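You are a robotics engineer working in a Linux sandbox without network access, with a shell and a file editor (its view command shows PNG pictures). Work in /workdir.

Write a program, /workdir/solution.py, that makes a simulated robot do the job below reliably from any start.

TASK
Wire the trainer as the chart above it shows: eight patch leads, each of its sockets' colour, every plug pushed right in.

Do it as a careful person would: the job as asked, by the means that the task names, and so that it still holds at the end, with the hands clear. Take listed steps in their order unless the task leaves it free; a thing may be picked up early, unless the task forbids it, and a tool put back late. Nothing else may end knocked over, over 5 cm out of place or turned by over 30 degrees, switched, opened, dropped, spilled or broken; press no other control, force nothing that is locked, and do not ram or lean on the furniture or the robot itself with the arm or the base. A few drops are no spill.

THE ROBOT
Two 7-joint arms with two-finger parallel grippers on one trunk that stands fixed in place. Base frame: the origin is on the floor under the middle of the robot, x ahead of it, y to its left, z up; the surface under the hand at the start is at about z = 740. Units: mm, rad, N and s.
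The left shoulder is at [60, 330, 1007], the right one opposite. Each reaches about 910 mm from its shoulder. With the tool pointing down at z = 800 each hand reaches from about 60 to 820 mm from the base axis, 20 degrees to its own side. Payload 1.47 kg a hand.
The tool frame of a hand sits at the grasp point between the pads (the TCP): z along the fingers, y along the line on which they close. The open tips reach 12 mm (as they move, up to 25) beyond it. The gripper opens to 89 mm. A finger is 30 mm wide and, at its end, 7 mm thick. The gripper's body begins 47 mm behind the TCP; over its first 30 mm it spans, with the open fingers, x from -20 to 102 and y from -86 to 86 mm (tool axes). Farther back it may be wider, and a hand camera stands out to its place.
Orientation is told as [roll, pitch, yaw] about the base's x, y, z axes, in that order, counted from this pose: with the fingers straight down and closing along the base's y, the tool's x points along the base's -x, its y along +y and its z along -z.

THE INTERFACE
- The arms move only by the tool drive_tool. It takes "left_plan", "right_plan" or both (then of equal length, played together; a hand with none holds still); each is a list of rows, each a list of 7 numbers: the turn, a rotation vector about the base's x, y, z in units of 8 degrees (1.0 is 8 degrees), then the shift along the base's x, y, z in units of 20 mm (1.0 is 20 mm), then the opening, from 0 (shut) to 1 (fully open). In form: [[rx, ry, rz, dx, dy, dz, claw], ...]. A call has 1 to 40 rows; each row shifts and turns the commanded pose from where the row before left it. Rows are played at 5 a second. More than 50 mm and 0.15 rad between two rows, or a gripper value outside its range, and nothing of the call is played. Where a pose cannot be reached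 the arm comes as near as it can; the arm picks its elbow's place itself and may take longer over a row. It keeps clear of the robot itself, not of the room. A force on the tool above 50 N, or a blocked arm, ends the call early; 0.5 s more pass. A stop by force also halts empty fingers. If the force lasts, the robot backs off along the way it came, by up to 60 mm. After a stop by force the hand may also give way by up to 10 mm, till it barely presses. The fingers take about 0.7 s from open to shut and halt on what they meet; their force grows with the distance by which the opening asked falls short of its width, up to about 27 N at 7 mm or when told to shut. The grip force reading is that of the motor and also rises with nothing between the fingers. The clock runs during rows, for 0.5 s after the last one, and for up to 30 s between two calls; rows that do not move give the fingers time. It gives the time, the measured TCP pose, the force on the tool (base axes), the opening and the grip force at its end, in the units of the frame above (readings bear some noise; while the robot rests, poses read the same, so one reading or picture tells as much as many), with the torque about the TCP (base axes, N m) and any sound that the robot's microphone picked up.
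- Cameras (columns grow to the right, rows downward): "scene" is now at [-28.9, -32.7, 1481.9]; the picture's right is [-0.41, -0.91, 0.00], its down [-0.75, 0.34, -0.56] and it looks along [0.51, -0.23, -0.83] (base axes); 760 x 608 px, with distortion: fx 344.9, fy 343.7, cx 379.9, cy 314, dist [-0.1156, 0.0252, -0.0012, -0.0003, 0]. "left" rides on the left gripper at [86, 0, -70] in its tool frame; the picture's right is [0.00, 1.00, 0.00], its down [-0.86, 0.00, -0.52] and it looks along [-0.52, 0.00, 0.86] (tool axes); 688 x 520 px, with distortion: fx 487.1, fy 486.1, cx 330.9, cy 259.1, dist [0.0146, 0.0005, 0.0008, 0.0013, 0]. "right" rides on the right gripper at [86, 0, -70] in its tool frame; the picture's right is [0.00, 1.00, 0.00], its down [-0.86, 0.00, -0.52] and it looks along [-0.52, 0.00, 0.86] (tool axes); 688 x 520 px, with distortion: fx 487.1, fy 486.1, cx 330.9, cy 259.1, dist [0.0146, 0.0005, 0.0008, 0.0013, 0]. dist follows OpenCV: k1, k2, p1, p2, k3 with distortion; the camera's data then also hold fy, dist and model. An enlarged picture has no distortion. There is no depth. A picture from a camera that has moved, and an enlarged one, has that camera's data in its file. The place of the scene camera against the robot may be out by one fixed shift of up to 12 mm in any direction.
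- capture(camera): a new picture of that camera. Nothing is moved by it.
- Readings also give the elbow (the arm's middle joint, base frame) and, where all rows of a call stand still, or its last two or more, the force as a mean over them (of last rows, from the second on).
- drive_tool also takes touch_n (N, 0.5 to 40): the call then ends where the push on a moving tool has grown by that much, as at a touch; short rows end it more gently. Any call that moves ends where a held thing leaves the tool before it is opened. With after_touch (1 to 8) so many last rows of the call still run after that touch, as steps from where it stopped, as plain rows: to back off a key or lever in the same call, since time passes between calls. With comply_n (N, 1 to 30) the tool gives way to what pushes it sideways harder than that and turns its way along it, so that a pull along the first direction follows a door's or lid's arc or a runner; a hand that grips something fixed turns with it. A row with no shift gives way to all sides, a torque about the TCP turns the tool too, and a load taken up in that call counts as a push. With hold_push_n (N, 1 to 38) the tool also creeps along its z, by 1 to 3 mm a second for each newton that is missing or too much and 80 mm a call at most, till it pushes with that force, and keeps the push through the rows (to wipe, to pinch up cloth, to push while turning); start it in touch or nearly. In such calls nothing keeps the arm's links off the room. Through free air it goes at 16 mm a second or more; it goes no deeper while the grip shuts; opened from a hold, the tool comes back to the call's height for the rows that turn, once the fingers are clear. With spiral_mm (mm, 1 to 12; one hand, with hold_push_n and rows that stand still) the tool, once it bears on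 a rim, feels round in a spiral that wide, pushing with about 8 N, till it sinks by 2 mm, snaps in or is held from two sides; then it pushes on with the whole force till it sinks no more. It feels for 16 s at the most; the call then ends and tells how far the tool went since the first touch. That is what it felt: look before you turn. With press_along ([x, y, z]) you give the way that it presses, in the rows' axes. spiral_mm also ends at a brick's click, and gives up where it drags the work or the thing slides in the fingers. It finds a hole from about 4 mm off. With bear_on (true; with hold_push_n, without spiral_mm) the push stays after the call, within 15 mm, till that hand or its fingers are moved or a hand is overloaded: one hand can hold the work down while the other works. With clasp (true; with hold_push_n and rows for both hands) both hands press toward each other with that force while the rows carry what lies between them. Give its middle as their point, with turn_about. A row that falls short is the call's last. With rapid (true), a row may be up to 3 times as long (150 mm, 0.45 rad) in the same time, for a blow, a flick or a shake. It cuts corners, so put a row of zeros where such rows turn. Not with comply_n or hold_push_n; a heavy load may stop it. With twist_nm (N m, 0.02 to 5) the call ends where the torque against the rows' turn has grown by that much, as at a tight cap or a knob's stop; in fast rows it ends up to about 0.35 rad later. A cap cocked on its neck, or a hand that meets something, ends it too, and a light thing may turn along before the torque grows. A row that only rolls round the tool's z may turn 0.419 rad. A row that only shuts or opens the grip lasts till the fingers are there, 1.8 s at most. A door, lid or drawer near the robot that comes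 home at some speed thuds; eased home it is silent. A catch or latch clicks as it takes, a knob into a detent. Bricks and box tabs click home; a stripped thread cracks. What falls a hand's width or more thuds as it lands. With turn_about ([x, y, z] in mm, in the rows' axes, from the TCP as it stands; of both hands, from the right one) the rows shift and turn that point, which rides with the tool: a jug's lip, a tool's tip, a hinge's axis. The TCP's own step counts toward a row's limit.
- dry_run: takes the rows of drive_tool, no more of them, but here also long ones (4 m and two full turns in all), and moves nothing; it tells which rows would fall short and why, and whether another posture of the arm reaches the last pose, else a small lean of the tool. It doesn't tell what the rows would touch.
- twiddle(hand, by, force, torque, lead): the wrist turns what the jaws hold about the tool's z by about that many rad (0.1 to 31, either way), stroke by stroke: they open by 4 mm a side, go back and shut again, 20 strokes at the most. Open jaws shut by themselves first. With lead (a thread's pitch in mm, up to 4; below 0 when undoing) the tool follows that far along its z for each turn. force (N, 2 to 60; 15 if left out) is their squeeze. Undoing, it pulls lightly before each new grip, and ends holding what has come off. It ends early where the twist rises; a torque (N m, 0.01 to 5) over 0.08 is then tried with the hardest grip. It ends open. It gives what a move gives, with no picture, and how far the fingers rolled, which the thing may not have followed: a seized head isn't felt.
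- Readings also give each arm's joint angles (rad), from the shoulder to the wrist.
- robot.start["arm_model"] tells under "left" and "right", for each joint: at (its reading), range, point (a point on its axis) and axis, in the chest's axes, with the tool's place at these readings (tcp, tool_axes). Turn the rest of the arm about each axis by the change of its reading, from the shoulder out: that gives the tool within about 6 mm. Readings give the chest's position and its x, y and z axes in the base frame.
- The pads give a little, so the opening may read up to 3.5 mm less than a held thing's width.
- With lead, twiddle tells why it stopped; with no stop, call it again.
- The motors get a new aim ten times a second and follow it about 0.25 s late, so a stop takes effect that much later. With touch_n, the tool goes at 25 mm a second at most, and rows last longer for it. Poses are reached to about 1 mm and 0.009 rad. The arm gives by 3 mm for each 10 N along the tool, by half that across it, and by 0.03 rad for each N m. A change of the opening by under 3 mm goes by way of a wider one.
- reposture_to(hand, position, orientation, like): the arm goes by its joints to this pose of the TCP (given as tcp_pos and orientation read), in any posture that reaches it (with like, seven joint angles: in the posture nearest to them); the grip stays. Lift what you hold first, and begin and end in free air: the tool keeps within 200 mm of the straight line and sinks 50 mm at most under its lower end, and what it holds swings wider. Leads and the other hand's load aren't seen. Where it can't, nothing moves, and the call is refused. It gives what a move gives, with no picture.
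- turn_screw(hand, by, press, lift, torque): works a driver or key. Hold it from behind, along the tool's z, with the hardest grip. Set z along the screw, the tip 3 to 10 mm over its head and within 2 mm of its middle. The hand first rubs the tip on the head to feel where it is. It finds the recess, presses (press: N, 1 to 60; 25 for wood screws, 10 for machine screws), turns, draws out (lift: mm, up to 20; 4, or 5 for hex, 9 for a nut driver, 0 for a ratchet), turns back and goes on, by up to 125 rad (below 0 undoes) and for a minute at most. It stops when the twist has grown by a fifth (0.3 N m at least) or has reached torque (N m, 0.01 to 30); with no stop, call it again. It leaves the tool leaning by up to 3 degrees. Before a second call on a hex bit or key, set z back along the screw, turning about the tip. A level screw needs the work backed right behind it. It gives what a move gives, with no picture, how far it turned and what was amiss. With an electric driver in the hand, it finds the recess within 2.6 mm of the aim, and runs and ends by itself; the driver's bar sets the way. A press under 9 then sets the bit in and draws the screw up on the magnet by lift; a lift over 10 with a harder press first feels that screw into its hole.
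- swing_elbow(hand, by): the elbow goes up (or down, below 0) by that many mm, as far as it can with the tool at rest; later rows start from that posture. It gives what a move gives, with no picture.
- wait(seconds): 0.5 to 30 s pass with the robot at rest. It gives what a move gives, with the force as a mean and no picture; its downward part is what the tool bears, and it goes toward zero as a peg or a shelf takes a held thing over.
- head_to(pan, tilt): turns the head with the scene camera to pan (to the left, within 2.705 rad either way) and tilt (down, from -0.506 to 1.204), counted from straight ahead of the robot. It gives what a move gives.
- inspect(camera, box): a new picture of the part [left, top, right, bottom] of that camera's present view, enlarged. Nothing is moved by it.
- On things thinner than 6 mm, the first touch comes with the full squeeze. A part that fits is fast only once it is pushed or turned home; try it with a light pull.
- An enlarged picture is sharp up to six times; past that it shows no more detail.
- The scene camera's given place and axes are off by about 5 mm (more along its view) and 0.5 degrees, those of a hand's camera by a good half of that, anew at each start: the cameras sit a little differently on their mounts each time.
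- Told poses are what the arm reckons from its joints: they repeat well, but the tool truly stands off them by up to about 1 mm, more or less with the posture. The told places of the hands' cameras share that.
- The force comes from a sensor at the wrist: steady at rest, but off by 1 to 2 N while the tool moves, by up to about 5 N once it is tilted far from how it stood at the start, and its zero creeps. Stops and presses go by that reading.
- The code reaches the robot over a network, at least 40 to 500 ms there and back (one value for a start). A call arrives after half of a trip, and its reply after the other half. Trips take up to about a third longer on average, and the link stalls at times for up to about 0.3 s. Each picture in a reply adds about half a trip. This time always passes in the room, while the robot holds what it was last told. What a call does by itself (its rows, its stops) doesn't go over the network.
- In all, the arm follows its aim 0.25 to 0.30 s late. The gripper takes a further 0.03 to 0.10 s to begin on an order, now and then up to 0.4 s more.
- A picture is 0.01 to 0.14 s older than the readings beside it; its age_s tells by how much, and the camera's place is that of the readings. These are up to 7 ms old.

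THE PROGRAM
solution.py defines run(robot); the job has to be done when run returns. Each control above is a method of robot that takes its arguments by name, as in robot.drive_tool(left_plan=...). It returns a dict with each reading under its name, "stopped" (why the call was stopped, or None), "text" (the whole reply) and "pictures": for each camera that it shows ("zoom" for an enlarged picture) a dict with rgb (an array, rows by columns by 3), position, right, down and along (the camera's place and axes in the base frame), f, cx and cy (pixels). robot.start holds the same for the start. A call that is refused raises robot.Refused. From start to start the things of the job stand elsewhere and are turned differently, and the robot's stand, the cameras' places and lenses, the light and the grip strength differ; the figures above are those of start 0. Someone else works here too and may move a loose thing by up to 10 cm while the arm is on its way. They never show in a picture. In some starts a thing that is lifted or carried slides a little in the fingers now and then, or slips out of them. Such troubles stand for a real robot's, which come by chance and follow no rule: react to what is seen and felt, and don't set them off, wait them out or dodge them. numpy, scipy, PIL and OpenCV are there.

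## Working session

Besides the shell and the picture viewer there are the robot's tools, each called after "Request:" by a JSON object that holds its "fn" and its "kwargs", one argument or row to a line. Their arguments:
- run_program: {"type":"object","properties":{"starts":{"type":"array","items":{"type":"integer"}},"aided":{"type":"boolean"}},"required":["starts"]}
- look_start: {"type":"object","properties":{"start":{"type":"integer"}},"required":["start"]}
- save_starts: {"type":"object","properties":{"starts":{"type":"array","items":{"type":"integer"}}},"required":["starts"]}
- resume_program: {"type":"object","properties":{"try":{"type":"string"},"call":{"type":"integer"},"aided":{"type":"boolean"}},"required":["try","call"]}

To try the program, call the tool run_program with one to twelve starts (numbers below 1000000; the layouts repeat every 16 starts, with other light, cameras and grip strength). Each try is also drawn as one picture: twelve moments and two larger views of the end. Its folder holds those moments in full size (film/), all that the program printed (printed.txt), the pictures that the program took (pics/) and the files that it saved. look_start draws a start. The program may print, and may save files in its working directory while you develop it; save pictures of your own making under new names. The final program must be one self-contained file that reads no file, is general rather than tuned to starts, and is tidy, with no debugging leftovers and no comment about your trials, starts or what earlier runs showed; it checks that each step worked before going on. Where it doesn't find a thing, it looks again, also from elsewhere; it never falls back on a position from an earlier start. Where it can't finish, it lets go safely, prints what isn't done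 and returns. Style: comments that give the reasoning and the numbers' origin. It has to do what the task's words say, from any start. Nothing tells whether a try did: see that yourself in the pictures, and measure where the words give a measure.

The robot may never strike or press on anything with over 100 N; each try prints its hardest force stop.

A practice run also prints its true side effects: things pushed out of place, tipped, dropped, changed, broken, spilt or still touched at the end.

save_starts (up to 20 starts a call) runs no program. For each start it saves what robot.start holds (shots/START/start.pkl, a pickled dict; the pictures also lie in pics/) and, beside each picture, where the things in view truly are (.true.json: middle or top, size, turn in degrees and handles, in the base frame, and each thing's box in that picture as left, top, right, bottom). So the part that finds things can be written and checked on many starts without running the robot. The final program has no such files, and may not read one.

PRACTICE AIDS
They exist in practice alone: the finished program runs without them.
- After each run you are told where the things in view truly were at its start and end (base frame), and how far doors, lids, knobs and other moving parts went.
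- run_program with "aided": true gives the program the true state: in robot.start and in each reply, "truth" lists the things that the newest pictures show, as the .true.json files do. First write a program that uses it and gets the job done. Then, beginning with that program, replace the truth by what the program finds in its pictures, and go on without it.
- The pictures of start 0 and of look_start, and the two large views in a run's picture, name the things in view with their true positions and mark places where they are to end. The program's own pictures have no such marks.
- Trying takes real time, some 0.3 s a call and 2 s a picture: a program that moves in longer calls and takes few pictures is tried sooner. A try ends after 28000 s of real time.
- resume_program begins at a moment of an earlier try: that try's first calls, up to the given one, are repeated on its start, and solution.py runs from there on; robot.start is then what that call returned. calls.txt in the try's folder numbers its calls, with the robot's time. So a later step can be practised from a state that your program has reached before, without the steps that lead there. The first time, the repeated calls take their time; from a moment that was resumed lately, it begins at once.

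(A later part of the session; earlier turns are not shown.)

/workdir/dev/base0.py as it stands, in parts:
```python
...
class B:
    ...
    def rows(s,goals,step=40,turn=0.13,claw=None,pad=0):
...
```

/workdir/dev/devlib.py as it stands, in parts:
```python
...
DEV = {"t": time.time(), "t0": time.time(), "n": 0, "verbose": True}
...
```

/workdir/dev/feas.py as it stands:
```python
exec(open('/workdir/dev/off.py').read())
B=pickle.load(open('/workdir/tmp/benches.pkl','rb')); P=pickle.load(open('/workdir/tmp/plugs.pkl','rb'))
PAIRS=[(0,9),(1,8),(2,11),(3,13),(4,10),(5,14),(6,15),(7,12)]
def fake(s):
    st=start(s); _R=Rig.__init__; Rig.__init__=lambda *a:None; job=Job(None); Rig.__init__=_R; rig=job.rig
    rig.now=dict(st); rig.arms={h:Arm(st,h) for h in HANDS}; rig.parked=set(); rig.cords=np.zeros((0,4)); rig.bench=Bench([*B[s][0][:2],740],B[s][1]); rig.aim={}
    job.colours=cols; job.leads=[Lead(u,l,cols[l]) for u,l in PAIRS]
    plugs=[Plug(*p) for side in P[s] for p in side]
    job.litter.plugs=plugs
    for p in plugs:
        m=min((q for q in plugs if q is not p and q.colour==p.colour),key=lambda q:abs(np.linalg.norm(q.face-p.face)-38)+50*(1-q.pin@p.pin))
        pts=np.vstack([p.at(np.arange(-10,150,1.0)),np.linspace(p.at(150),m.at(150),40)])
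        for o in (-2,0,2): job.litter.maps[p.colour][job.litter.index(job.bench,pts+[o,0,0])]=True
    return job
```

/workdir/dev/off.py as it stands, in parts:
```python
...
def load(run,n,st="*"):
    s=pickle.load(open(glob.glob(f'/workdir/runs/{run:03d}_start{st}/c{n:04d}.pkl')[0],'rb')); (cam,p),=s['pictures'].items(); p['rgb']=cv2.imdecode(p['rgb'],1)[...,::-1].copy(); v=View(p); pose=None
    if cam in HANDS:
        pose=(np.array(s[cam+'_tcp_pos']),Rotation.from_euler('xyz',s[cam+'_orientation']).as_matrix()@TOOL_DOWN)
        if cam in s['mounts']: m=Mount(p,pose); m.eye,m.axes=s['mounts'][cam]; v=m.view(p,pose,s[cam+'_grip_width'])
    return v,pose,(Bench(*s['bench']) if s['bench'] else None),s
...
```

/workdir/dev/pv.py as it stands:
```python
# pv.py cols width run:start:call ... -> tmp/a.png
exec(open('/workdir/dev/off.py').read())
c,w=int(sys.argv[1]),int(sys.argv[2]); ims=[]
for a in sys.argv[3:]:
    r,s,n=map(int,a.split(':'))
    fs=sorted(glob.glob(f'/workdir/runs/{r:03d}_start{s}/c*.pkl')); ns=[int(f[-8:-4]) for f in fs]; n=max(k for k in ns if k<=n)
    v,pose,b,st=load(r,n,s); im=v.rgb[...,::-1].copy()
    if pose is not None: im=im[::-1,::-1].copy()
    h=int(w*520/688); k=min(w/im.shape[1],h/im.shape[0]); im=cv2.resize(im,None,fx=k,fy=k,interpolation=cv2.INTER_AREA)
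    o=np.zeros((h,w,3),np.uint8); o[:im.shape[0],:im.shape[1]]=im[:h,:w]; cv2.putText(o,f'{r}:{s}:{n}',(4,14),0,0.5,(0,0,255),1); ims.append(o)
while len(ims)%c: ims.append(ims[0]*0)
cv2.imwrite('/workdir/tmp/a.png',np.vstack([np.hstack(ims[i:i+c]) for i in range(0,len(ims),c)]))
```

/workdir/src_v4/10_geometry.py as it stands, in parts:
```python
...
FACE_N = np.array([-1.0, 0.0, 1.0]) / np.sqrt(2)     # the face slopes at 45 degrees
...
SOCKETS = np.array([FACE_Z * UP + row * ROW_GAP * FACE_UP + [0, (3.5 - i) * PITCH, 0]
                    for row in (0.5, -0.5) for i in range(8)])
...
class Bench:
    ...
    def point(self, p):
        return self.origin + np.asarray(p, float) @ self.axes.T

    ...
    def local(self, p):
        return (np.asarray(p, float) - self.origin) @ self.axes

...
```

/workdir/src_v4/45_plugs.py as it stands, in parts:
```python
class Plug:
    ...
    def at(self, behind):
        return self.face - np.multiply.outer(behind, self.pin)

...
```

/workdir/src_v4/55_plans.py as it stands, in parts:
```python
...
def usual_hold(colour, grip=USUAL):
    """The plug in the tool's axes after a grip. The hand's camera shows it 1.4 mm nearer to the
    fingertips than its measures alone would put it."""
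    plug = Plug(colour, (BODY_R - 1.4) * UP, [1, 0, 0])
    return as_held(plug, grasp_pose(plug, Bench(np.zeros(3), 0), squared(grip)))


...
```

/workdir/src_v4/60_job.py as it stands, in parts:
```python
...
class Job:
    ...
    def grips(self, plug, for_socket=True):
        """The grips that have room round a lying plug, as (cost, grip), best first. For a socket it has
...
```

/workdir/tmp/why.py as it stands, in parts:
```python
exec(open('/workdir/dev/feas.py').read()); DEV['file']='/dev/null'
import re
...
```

View /workdir/tmp/a.png

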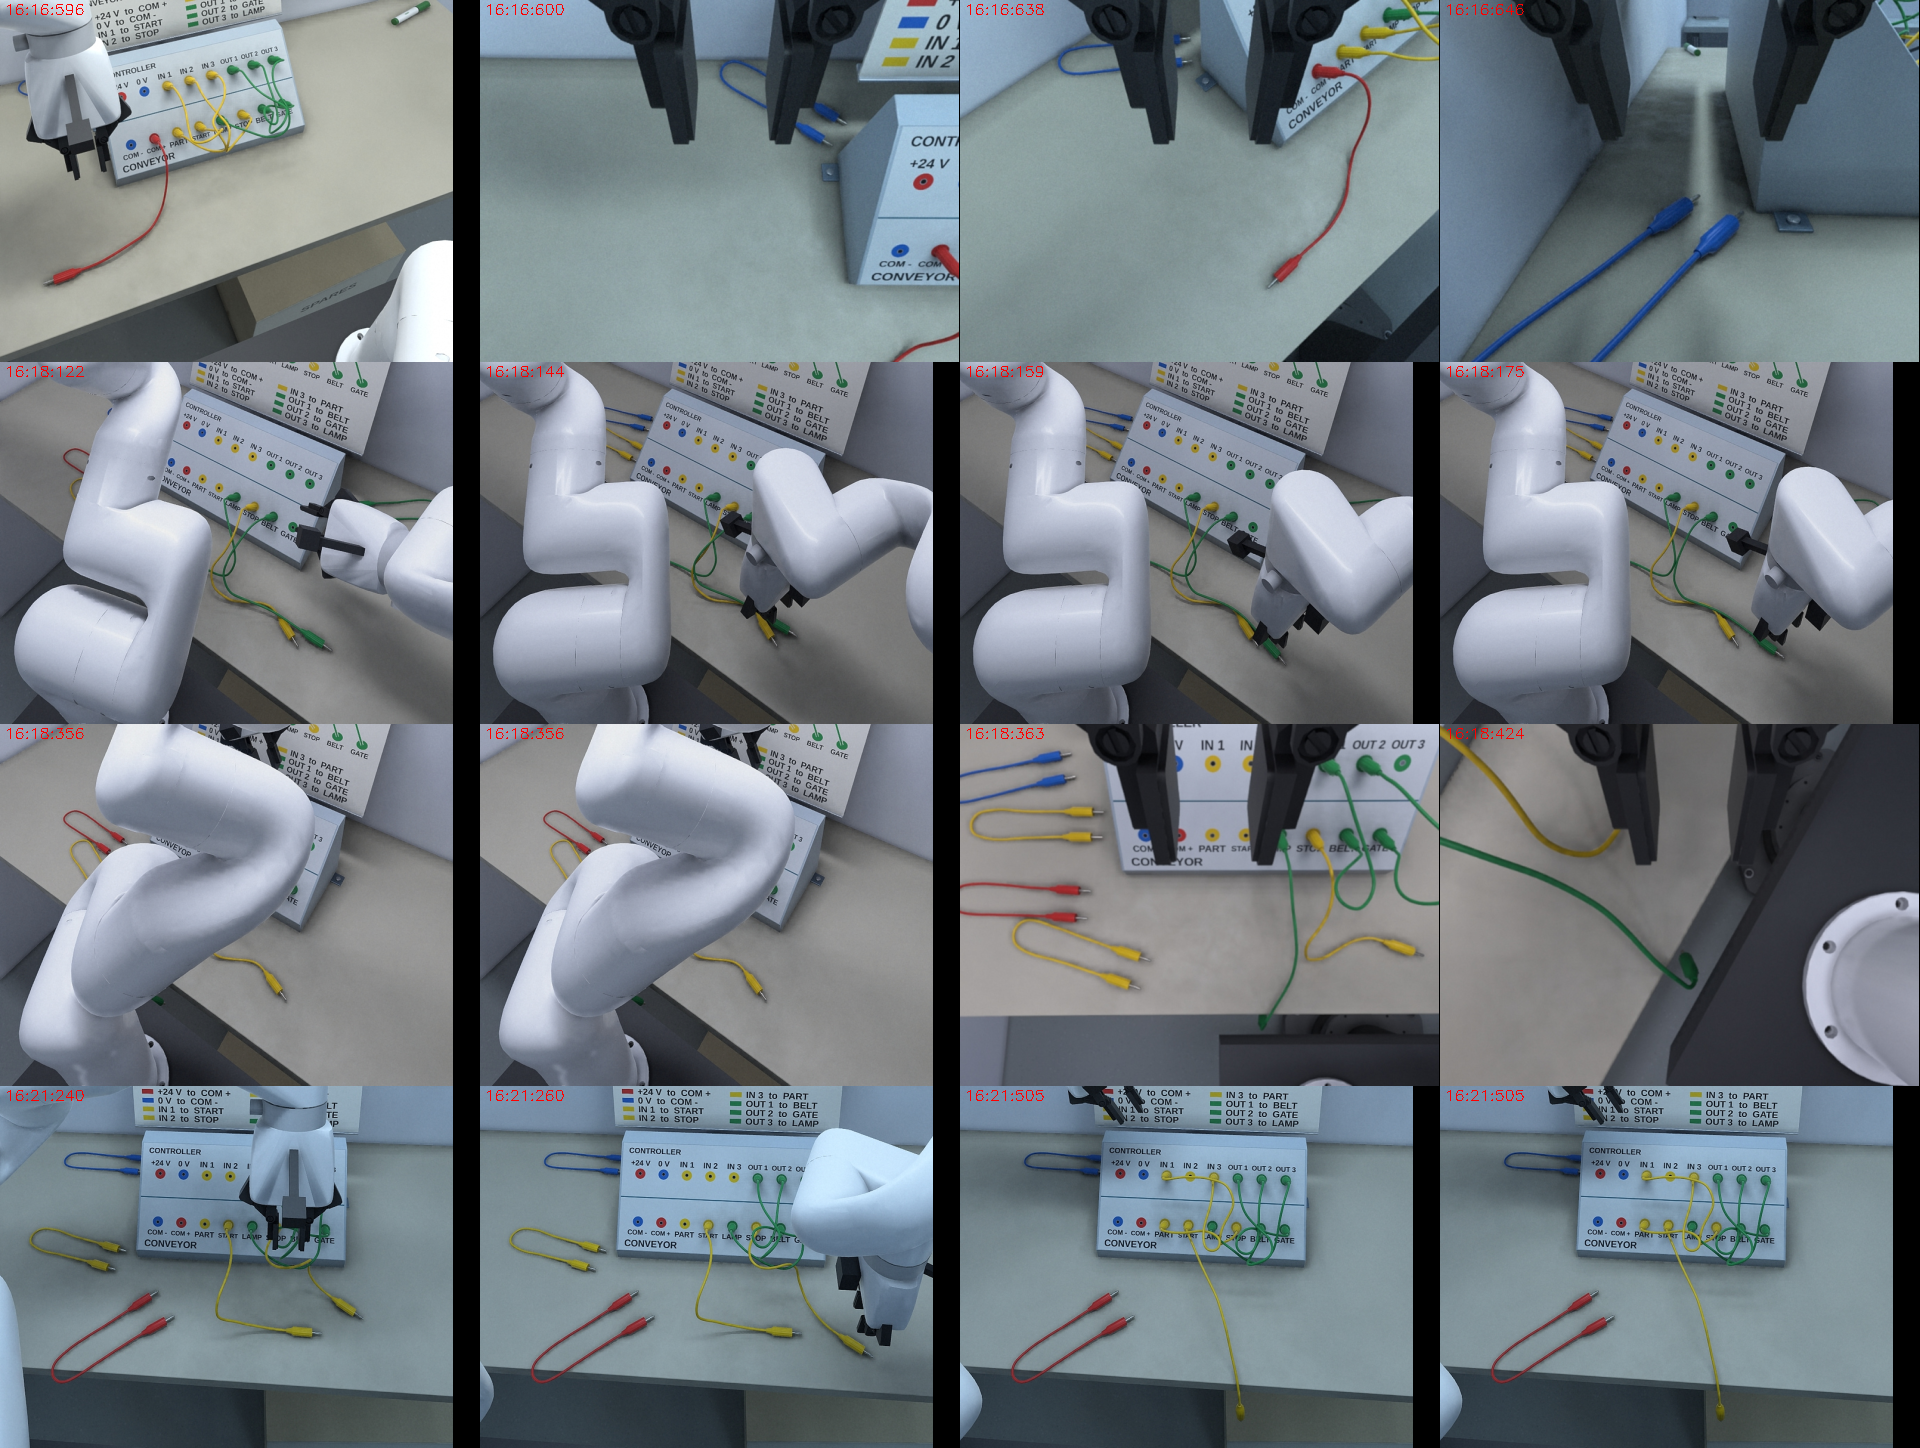

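```bash
cd /workdir; cat > tmp/g3.py <<'EOF'
__name__='x'; exec(open('/workdir/dev/grips.py').read())
R=pickle.load(open('/workdir/tmp/grips16.pkl','rb')); rows=[]
for t in R:
    if t['kind']!='T' or t['grip'][1]!=0: continue
    v,pose,b,s=load(16,t['n'],t['st']); low=int(t['lead'][2]); h=usual_hold(None)
    tail=b.local(pose[0]+pose[1]@h.at(42)); cam=b.local(pose[0]+pose[1]@[86,0,-70]); root=SOCKETS[low]+42*FACE_N
    sg=np.sign(tail[1]-root[1]); bad=t['out']!='ok' and 'snap' not in t['out']
    rows.append(((cam[1]-root[1])*sg,cam[0],np.linalg.norm(tail-root),'X' if bad else '~' if t['x'][0]>2 or abs(t['x'][2])>3 else ''))
print(' '.join('%d/%d/%d%s'%r for r in sorted(rows)))
EOF
python tmp/g3.py; cat src/30_camera.py | sed -n 1,80p
```

```text
-66/-147/140X -53/-173/168 -49/-150/128 -47/-118/145 -37/-137/149X -32/-171/160X -31/-137/157X -22/-151/146~ -20/-170/165X -18/-169/170X -17/-161/164X -12/-156/156~ -11/-105/151 -10/-174/179X -4/-160/170X -3/-176/186 -1/-158/169 -1/-122/161 -1/-160/171X 0/-129/157X 0/-171/204 1/-168/179 1/-149/174X 4/-188/200~ 5/-172/182X 7/-118/166 7/-162/183X 7/-152/174 9/-150/175X 11/-164/174X 12/-125/168 12/-178/183 13/-154/182 13/-166/189 15/-169/183X 15/-165/194 19/-149/169 19/-157/185 20/-159/176X 20/-165/191 21/-159/184 22/-162/187 22/-157/190 22/-163/187 23/-164/185 23/-153/180 23/-158/186 24/-153/178 25/-206/198~ 25/-157/180 25/-183/207 26/-158/179 26/-101/165 26/-155/181 27/-158/183 28/-162/186 28/-156/178 29/-146/186 30/-161/188 30/-168/196 31/-165/191 34/-162/199 35/-161/197 35/-148/178 38/-138/198 38/-157/185 38/-170/195 39/-175/203 40/-167/181~ 40/-165/193 41/-242/210 42/-178/204~ 43/-160/191 50/-147/196 52/-142/196 55/-236/215~ 60/-169/223 62/-176/216 62/-162/221 63/-165/218 64/-140/194 64/-235/199X 64/-179/224 65/-154/214~ 66/-37/178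 66/-161/217 68/-247/236 68/-164/223 69/-189/233 70/-152/218 70/-263/202 72/-123/212X 77/-151/224 79/-176/237~ 79/-151/222 81/-157/235 82/-187/198X 82/-161/232 82/-123/219~ 84/-167/241 106/-196/162X 108/-157/248 108/-124/214 116/-175/149X 142/-290/201 215/-201/186
class View:
    """One picture with its camera's place, for going between pixels and the base frame."""

    def __init__(self, picture):
        self.rgb = np.asarray(picture["rgb"], np.uint8)
        self.eye = np.array(picture["position"], float)
        self.axes = np.column_stack([picture["right"], picture["down"], picture["along"]]).astype(float)
        self.K = np.array([[picture["f"], 0, picture["cx"]],
                           [0, picture.get("fy", picture["f"]), picture["cy"]], [0, 0, 1.0]])
        self.dist = np.array(picture.get("dist", np.zeros(5)), float)
        self.size = np.array(self.rgb.shape[1::-1])
        self.fingers = []       # corners of the solids of the camera's own gripper
        self._colours = None

    def project(self, points):
        p = (np.asarray(points, float) - self.eye) @ self.axes
        n = p[..., :2] / np.maximum(p[..., 2:], 1e-3)
        r2 = np.minimum((n ** 2).sum(-1, keepdims=True), 3.0)
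        k1, k2, p1, p2, k3 = self.dist
        x, y = n[..., :1], n[..., 1:]
        n = n * (1 + r2 * (k1 + r2 * (k2 + r2 * k3))) + (r2 < 3.0) * np.concatenate(
            [2 * p1 * x * y + p2 * (r2 + 2 * x * x), p1 * (r2 + 2 * y * y) + 2 * p2 * x * y], -1)
        return np.clip(n * np.diag(self.K)[:2] + self.K[:2, 2], -1e4, 1e4)

    def shows(self, points, margin=0):
        uv = self.project(points)
        return ((uv >= margin) & (uv <= self.size - 1 - margin)).all(-1)

    def rays(self, pixels):
        n = cv2.undistortPoints(np.asarray(pixels, float).reshape(-1, 1, 2), self.K, self.dist)[:, 0]
        return unit(np.column_stack([n, np.ones(len(n))]) @ self.axes.T)

    def on_plane(self, pixels, point, normal=UP):
        d = self.rays(pixels)
        return self.eye + d * (((point - self.eye) @ normal) / (d @ normal))[:, None]

    def sample(self, image, points):
        """Values of an image at the pixels of base-frame points (a x b x 3); 0 outside it."""
        uv = self.project(points).astype(np.float32)
        return cv2.remap(image, uv[..., 0], uv[..., 1], cv2.INTER_LINEAR)

    def colours(self):
        """For each lead colour, how surely (0 to 1) each pixel has it."""
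        if self._colours is None:
            self._colours = colour_maps(self.rgb)
        return self._colours


# Hue (degrees), hue tolerance and least saturation of each colour. Bench, walls and the trainer's
# case stay under these saturations once the picture's colour cast is taken out.
COLOURS = {"red": (0, 22, 0.42), "yellow": (47, 17, 0.45), "green": (140, 35, 0.33), "blue": (217, 20, 0.52)}


def colour_maps(rgb):
    image = cv2.GaussianBlur(rgb.astype(np.float32), (0, 0), 0.7)
    few = image[::6, ::6].reshape(-1, 3)
    few = few[(few.min(1) > 0.55 * few.max(1)) & (few.max(1) > 50)]
    if len(few) > 100:
        grey = np.median(few / few.mean(1, keepdims=True), axis=0)
        image = image / grey.astype(np.float32) ** 0.7
    hue, sat, val = cv2.split(cv2.cvtColor(image / 255, cv2.COLOR_RGB2HSV))
    lit = np.clip((val - 0.09) / 0.05, 0, 1)
    return {name: (np.clip((tol - np.abs((hue - h + 180) % 360 - 180)) / 8 + 0.5, 0, 1)
                   * np.clip((sat - s) / 0.24 + 0.5, 0, 1) * lit).astype(np.float32)
            for name, (h, tol, s) in COLOURS.items()}


class Mount:
    """The true place of a hand camera on its gripper. The told one is out by a few mm, which is
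    more than a socket allows; the open fingers, whose place is known, show by how much."""

    def __init__(self, picture, pose):
        view = View(picture)
        self.eye, self.axes = (view.eye - pose[0]) @ pose[1], pose[1].T @ view.axes
        self.known = False

    def view(self, picture, pose, width):
        view = View(picture)
        view.eye, view.axes = pose[0] + pose[1] @ self.eye, pose[1] @ self.axes
        tip = 25 - 13 * (width / FULL_OPEN) ** 3        # the fingers swing back as they open
```

```bash
cd /workdir; cat > tmp/map.py <<'EOF'
exec(open('/workdir/dev/feas.py').read()); DEV['file']='/dev/null'
C={'red':(0,0,255),'green':(0,160,0),'yellow':(0,200,220),'blue':(255,0,0)}; ims=[]
for s in range(16):
    job=fake(s); b=job.bench; P2=lambda p:(int(480-b.local(p)[1]),int(245-b.local(p)[0]))
    im=np.full((505,960,3),255,np.uint8); cv2.rectangle(im,(480-184,125),(480+184,313),(128,128,128),2); cv2.rectangle(im,(0,0),(959,500),(0,0,0),2)
    for c,m in job.litter.maps.items():
        for q in job.litter.cells[m]: cv2.circle(im,P2(b.point(q)),1,C[c])
    for p in job.litter.plugs: cv2.line(im,P2(p.at(5)),P2(p.at(28)),C[p.colour],12)
    for x in (-150,-195): cv2.line(im,(480-230,245-x),(480+350,245-x),(200,200,200),1)
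    cv2.putText(im,f"{s} {b.origin[:2].round()}",(330,200),0,1,(0,0,0),2); ims.append(cv2.resize(im,None,fx=0.45,fy=0.45,interpolation=cv2.INTER_AREA))
cv2.imwrite('/workdir/tmp/a.png',np.vstack([np.hstack(ims[i:i+4]) for i in range(0,16,4)]))
EOF
python tmp/map.py
```

```text
(no output)
```

View /workdir/tmp/a.png

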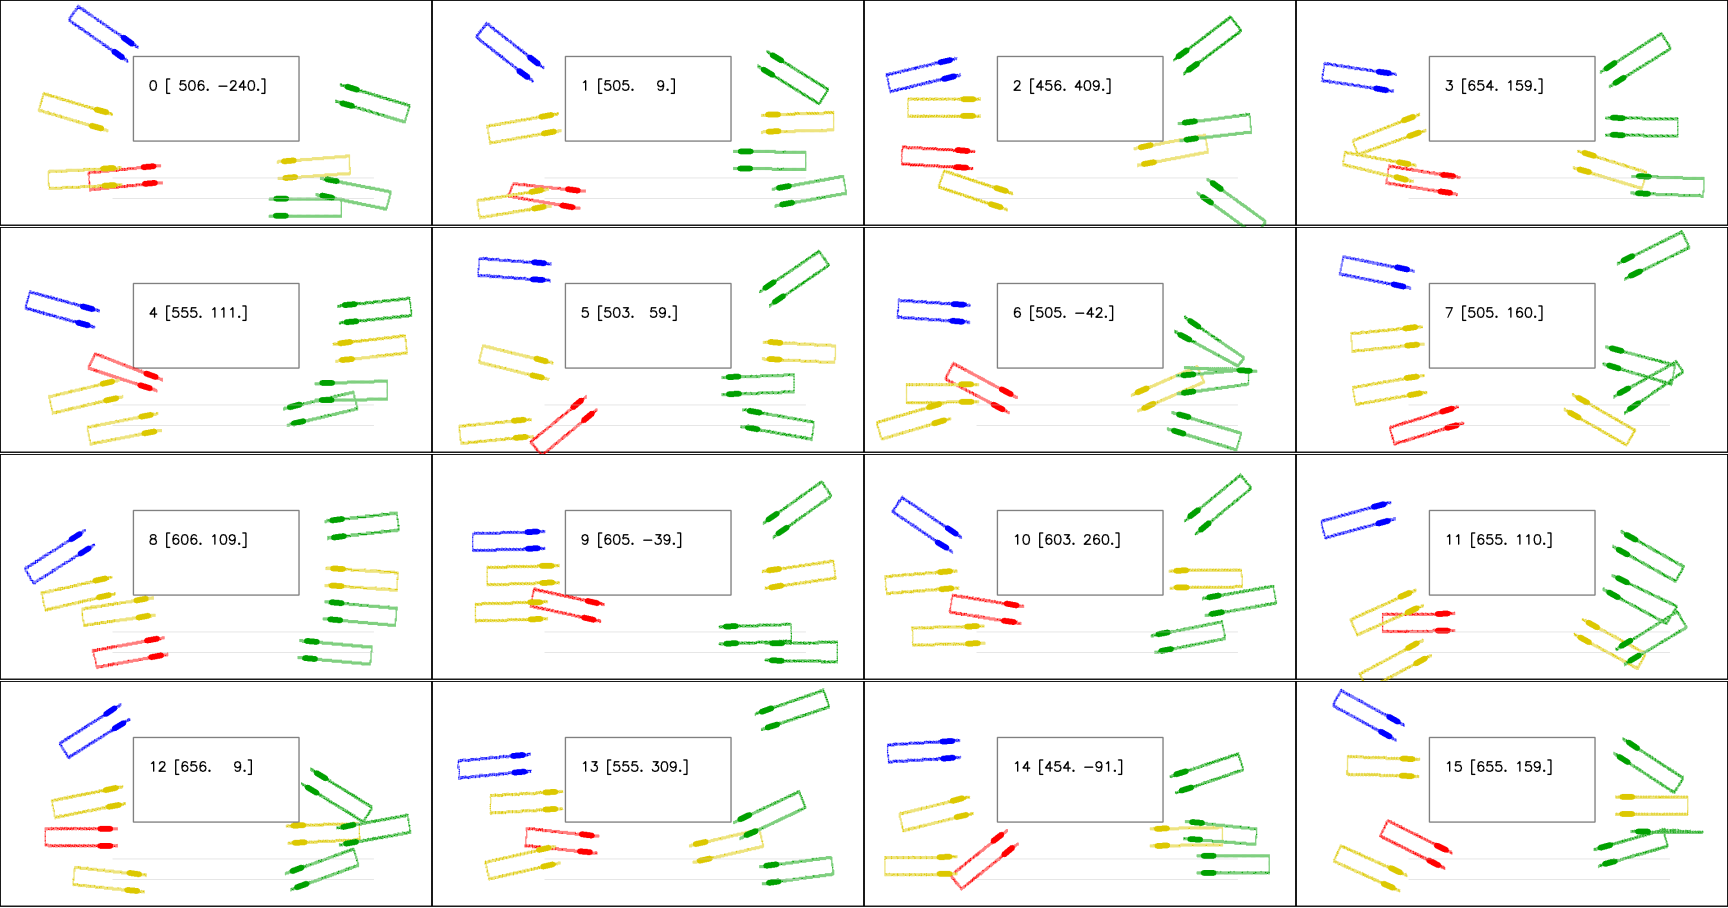

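```bash
cd /workdir; python dev/pv.py 4 480 16:19:387 16:19:389 16:19:393 16:19:700 16:25:322 16:25:324 16:25:442 16:25:800 16:28:545 16:28:547 16:28:788 16:28:1000 16:30:322 16:30:390 16:30:462 16:30:700
```

```text
(no output)
```

View /workdir/tmp/a.png

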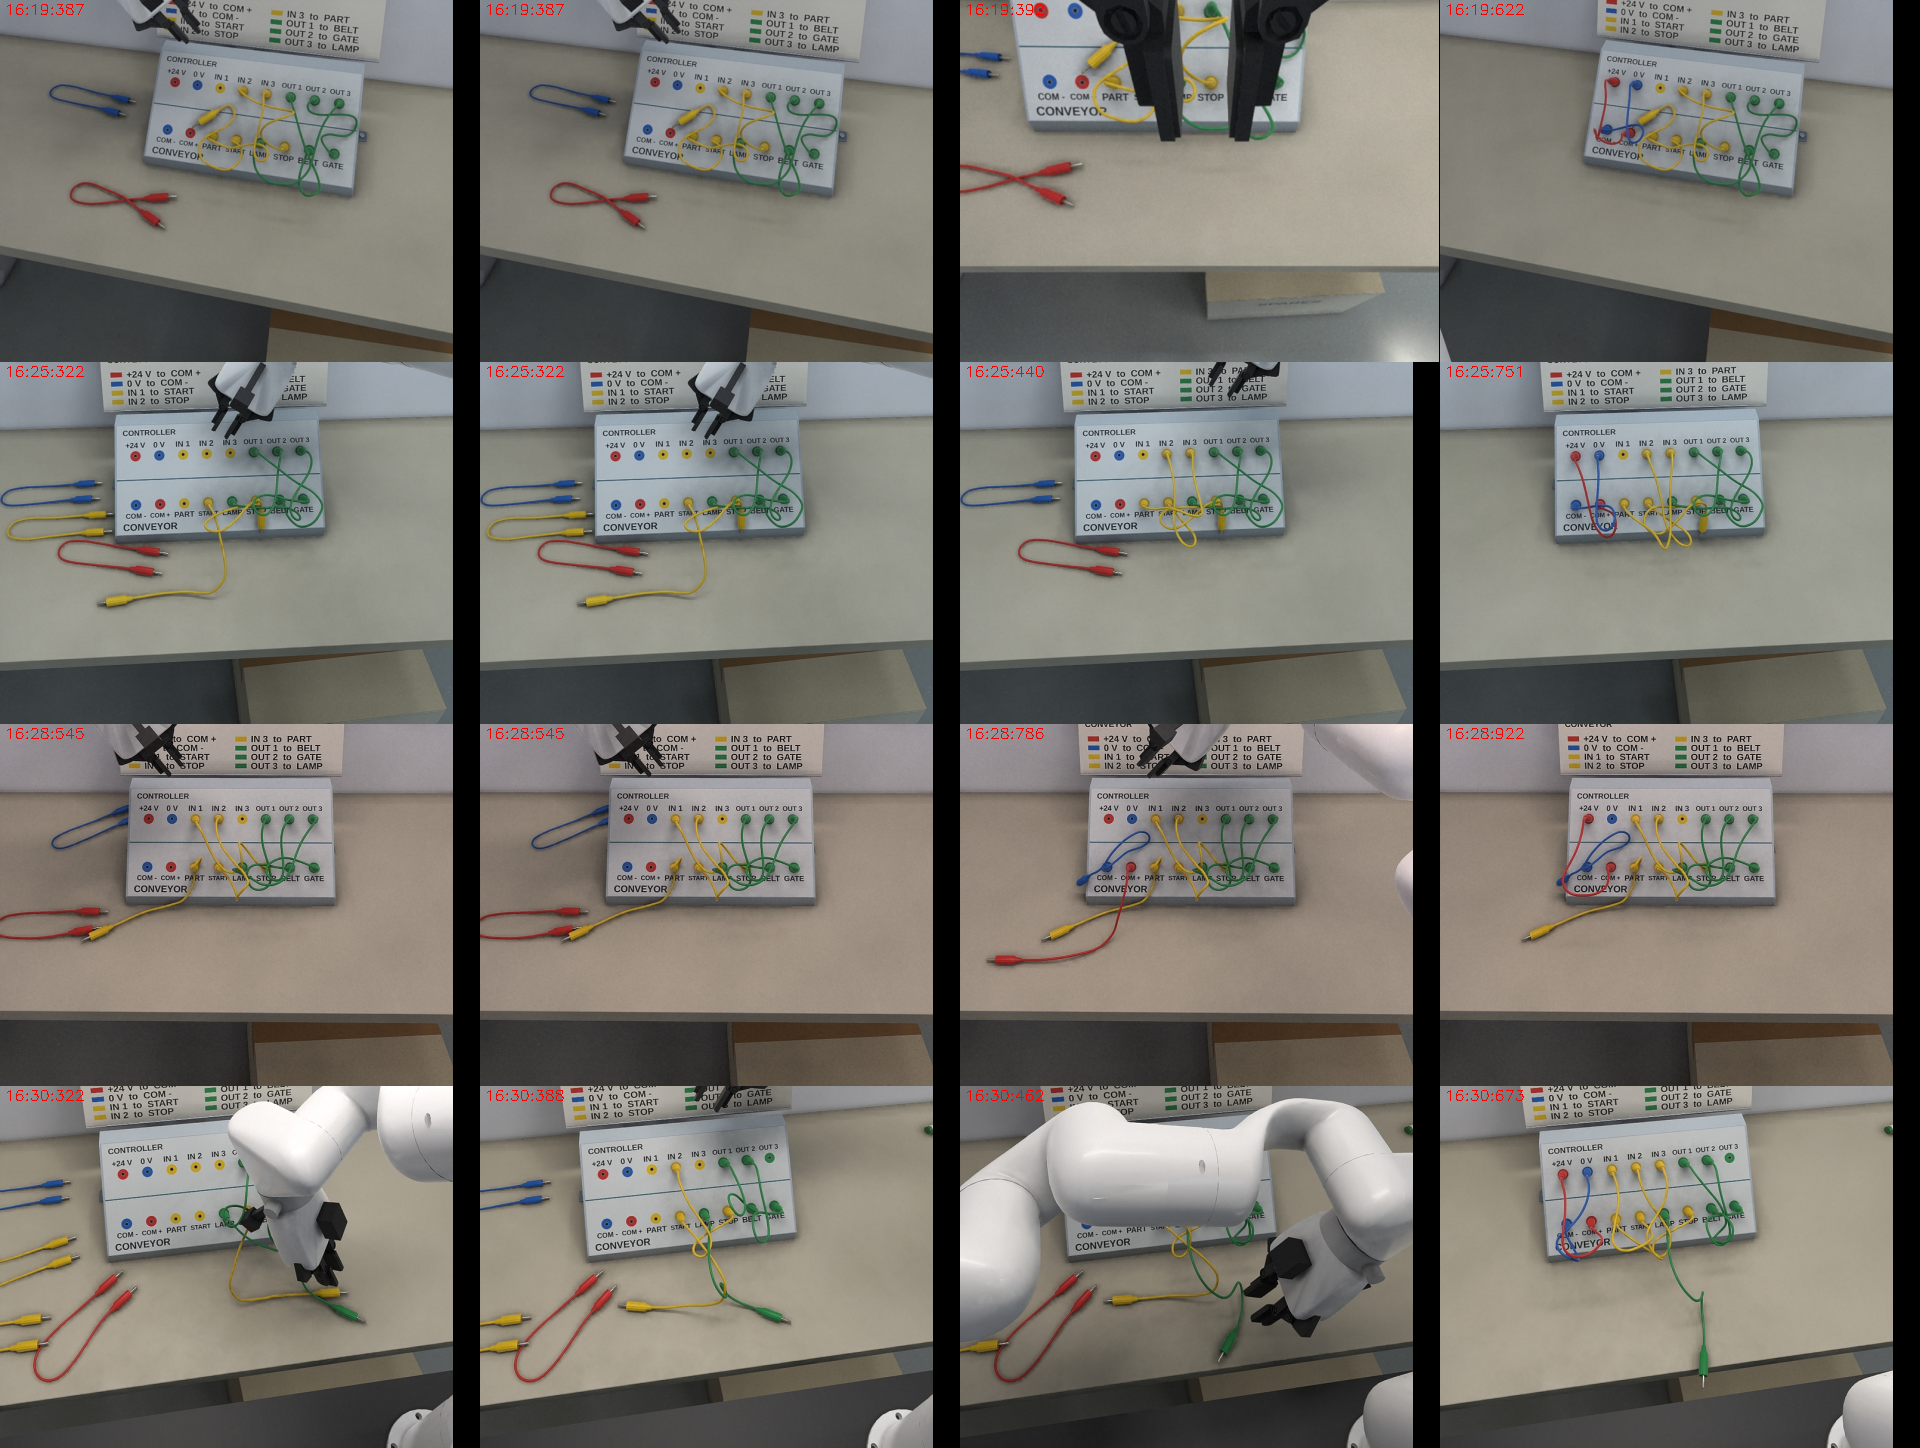

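```bash
cd /workdir && wc -l src/*.py
```

```text
   115 src/10_geometry.py
   137 src/20_arm.py
   143 src/30_camera.py
   141 src/40_trainer.py
   251 src/45_plugs.py
   287 src/50_rig.py
   234 src/55_plans.py
   795 src/60_job.py
  2103 total
```

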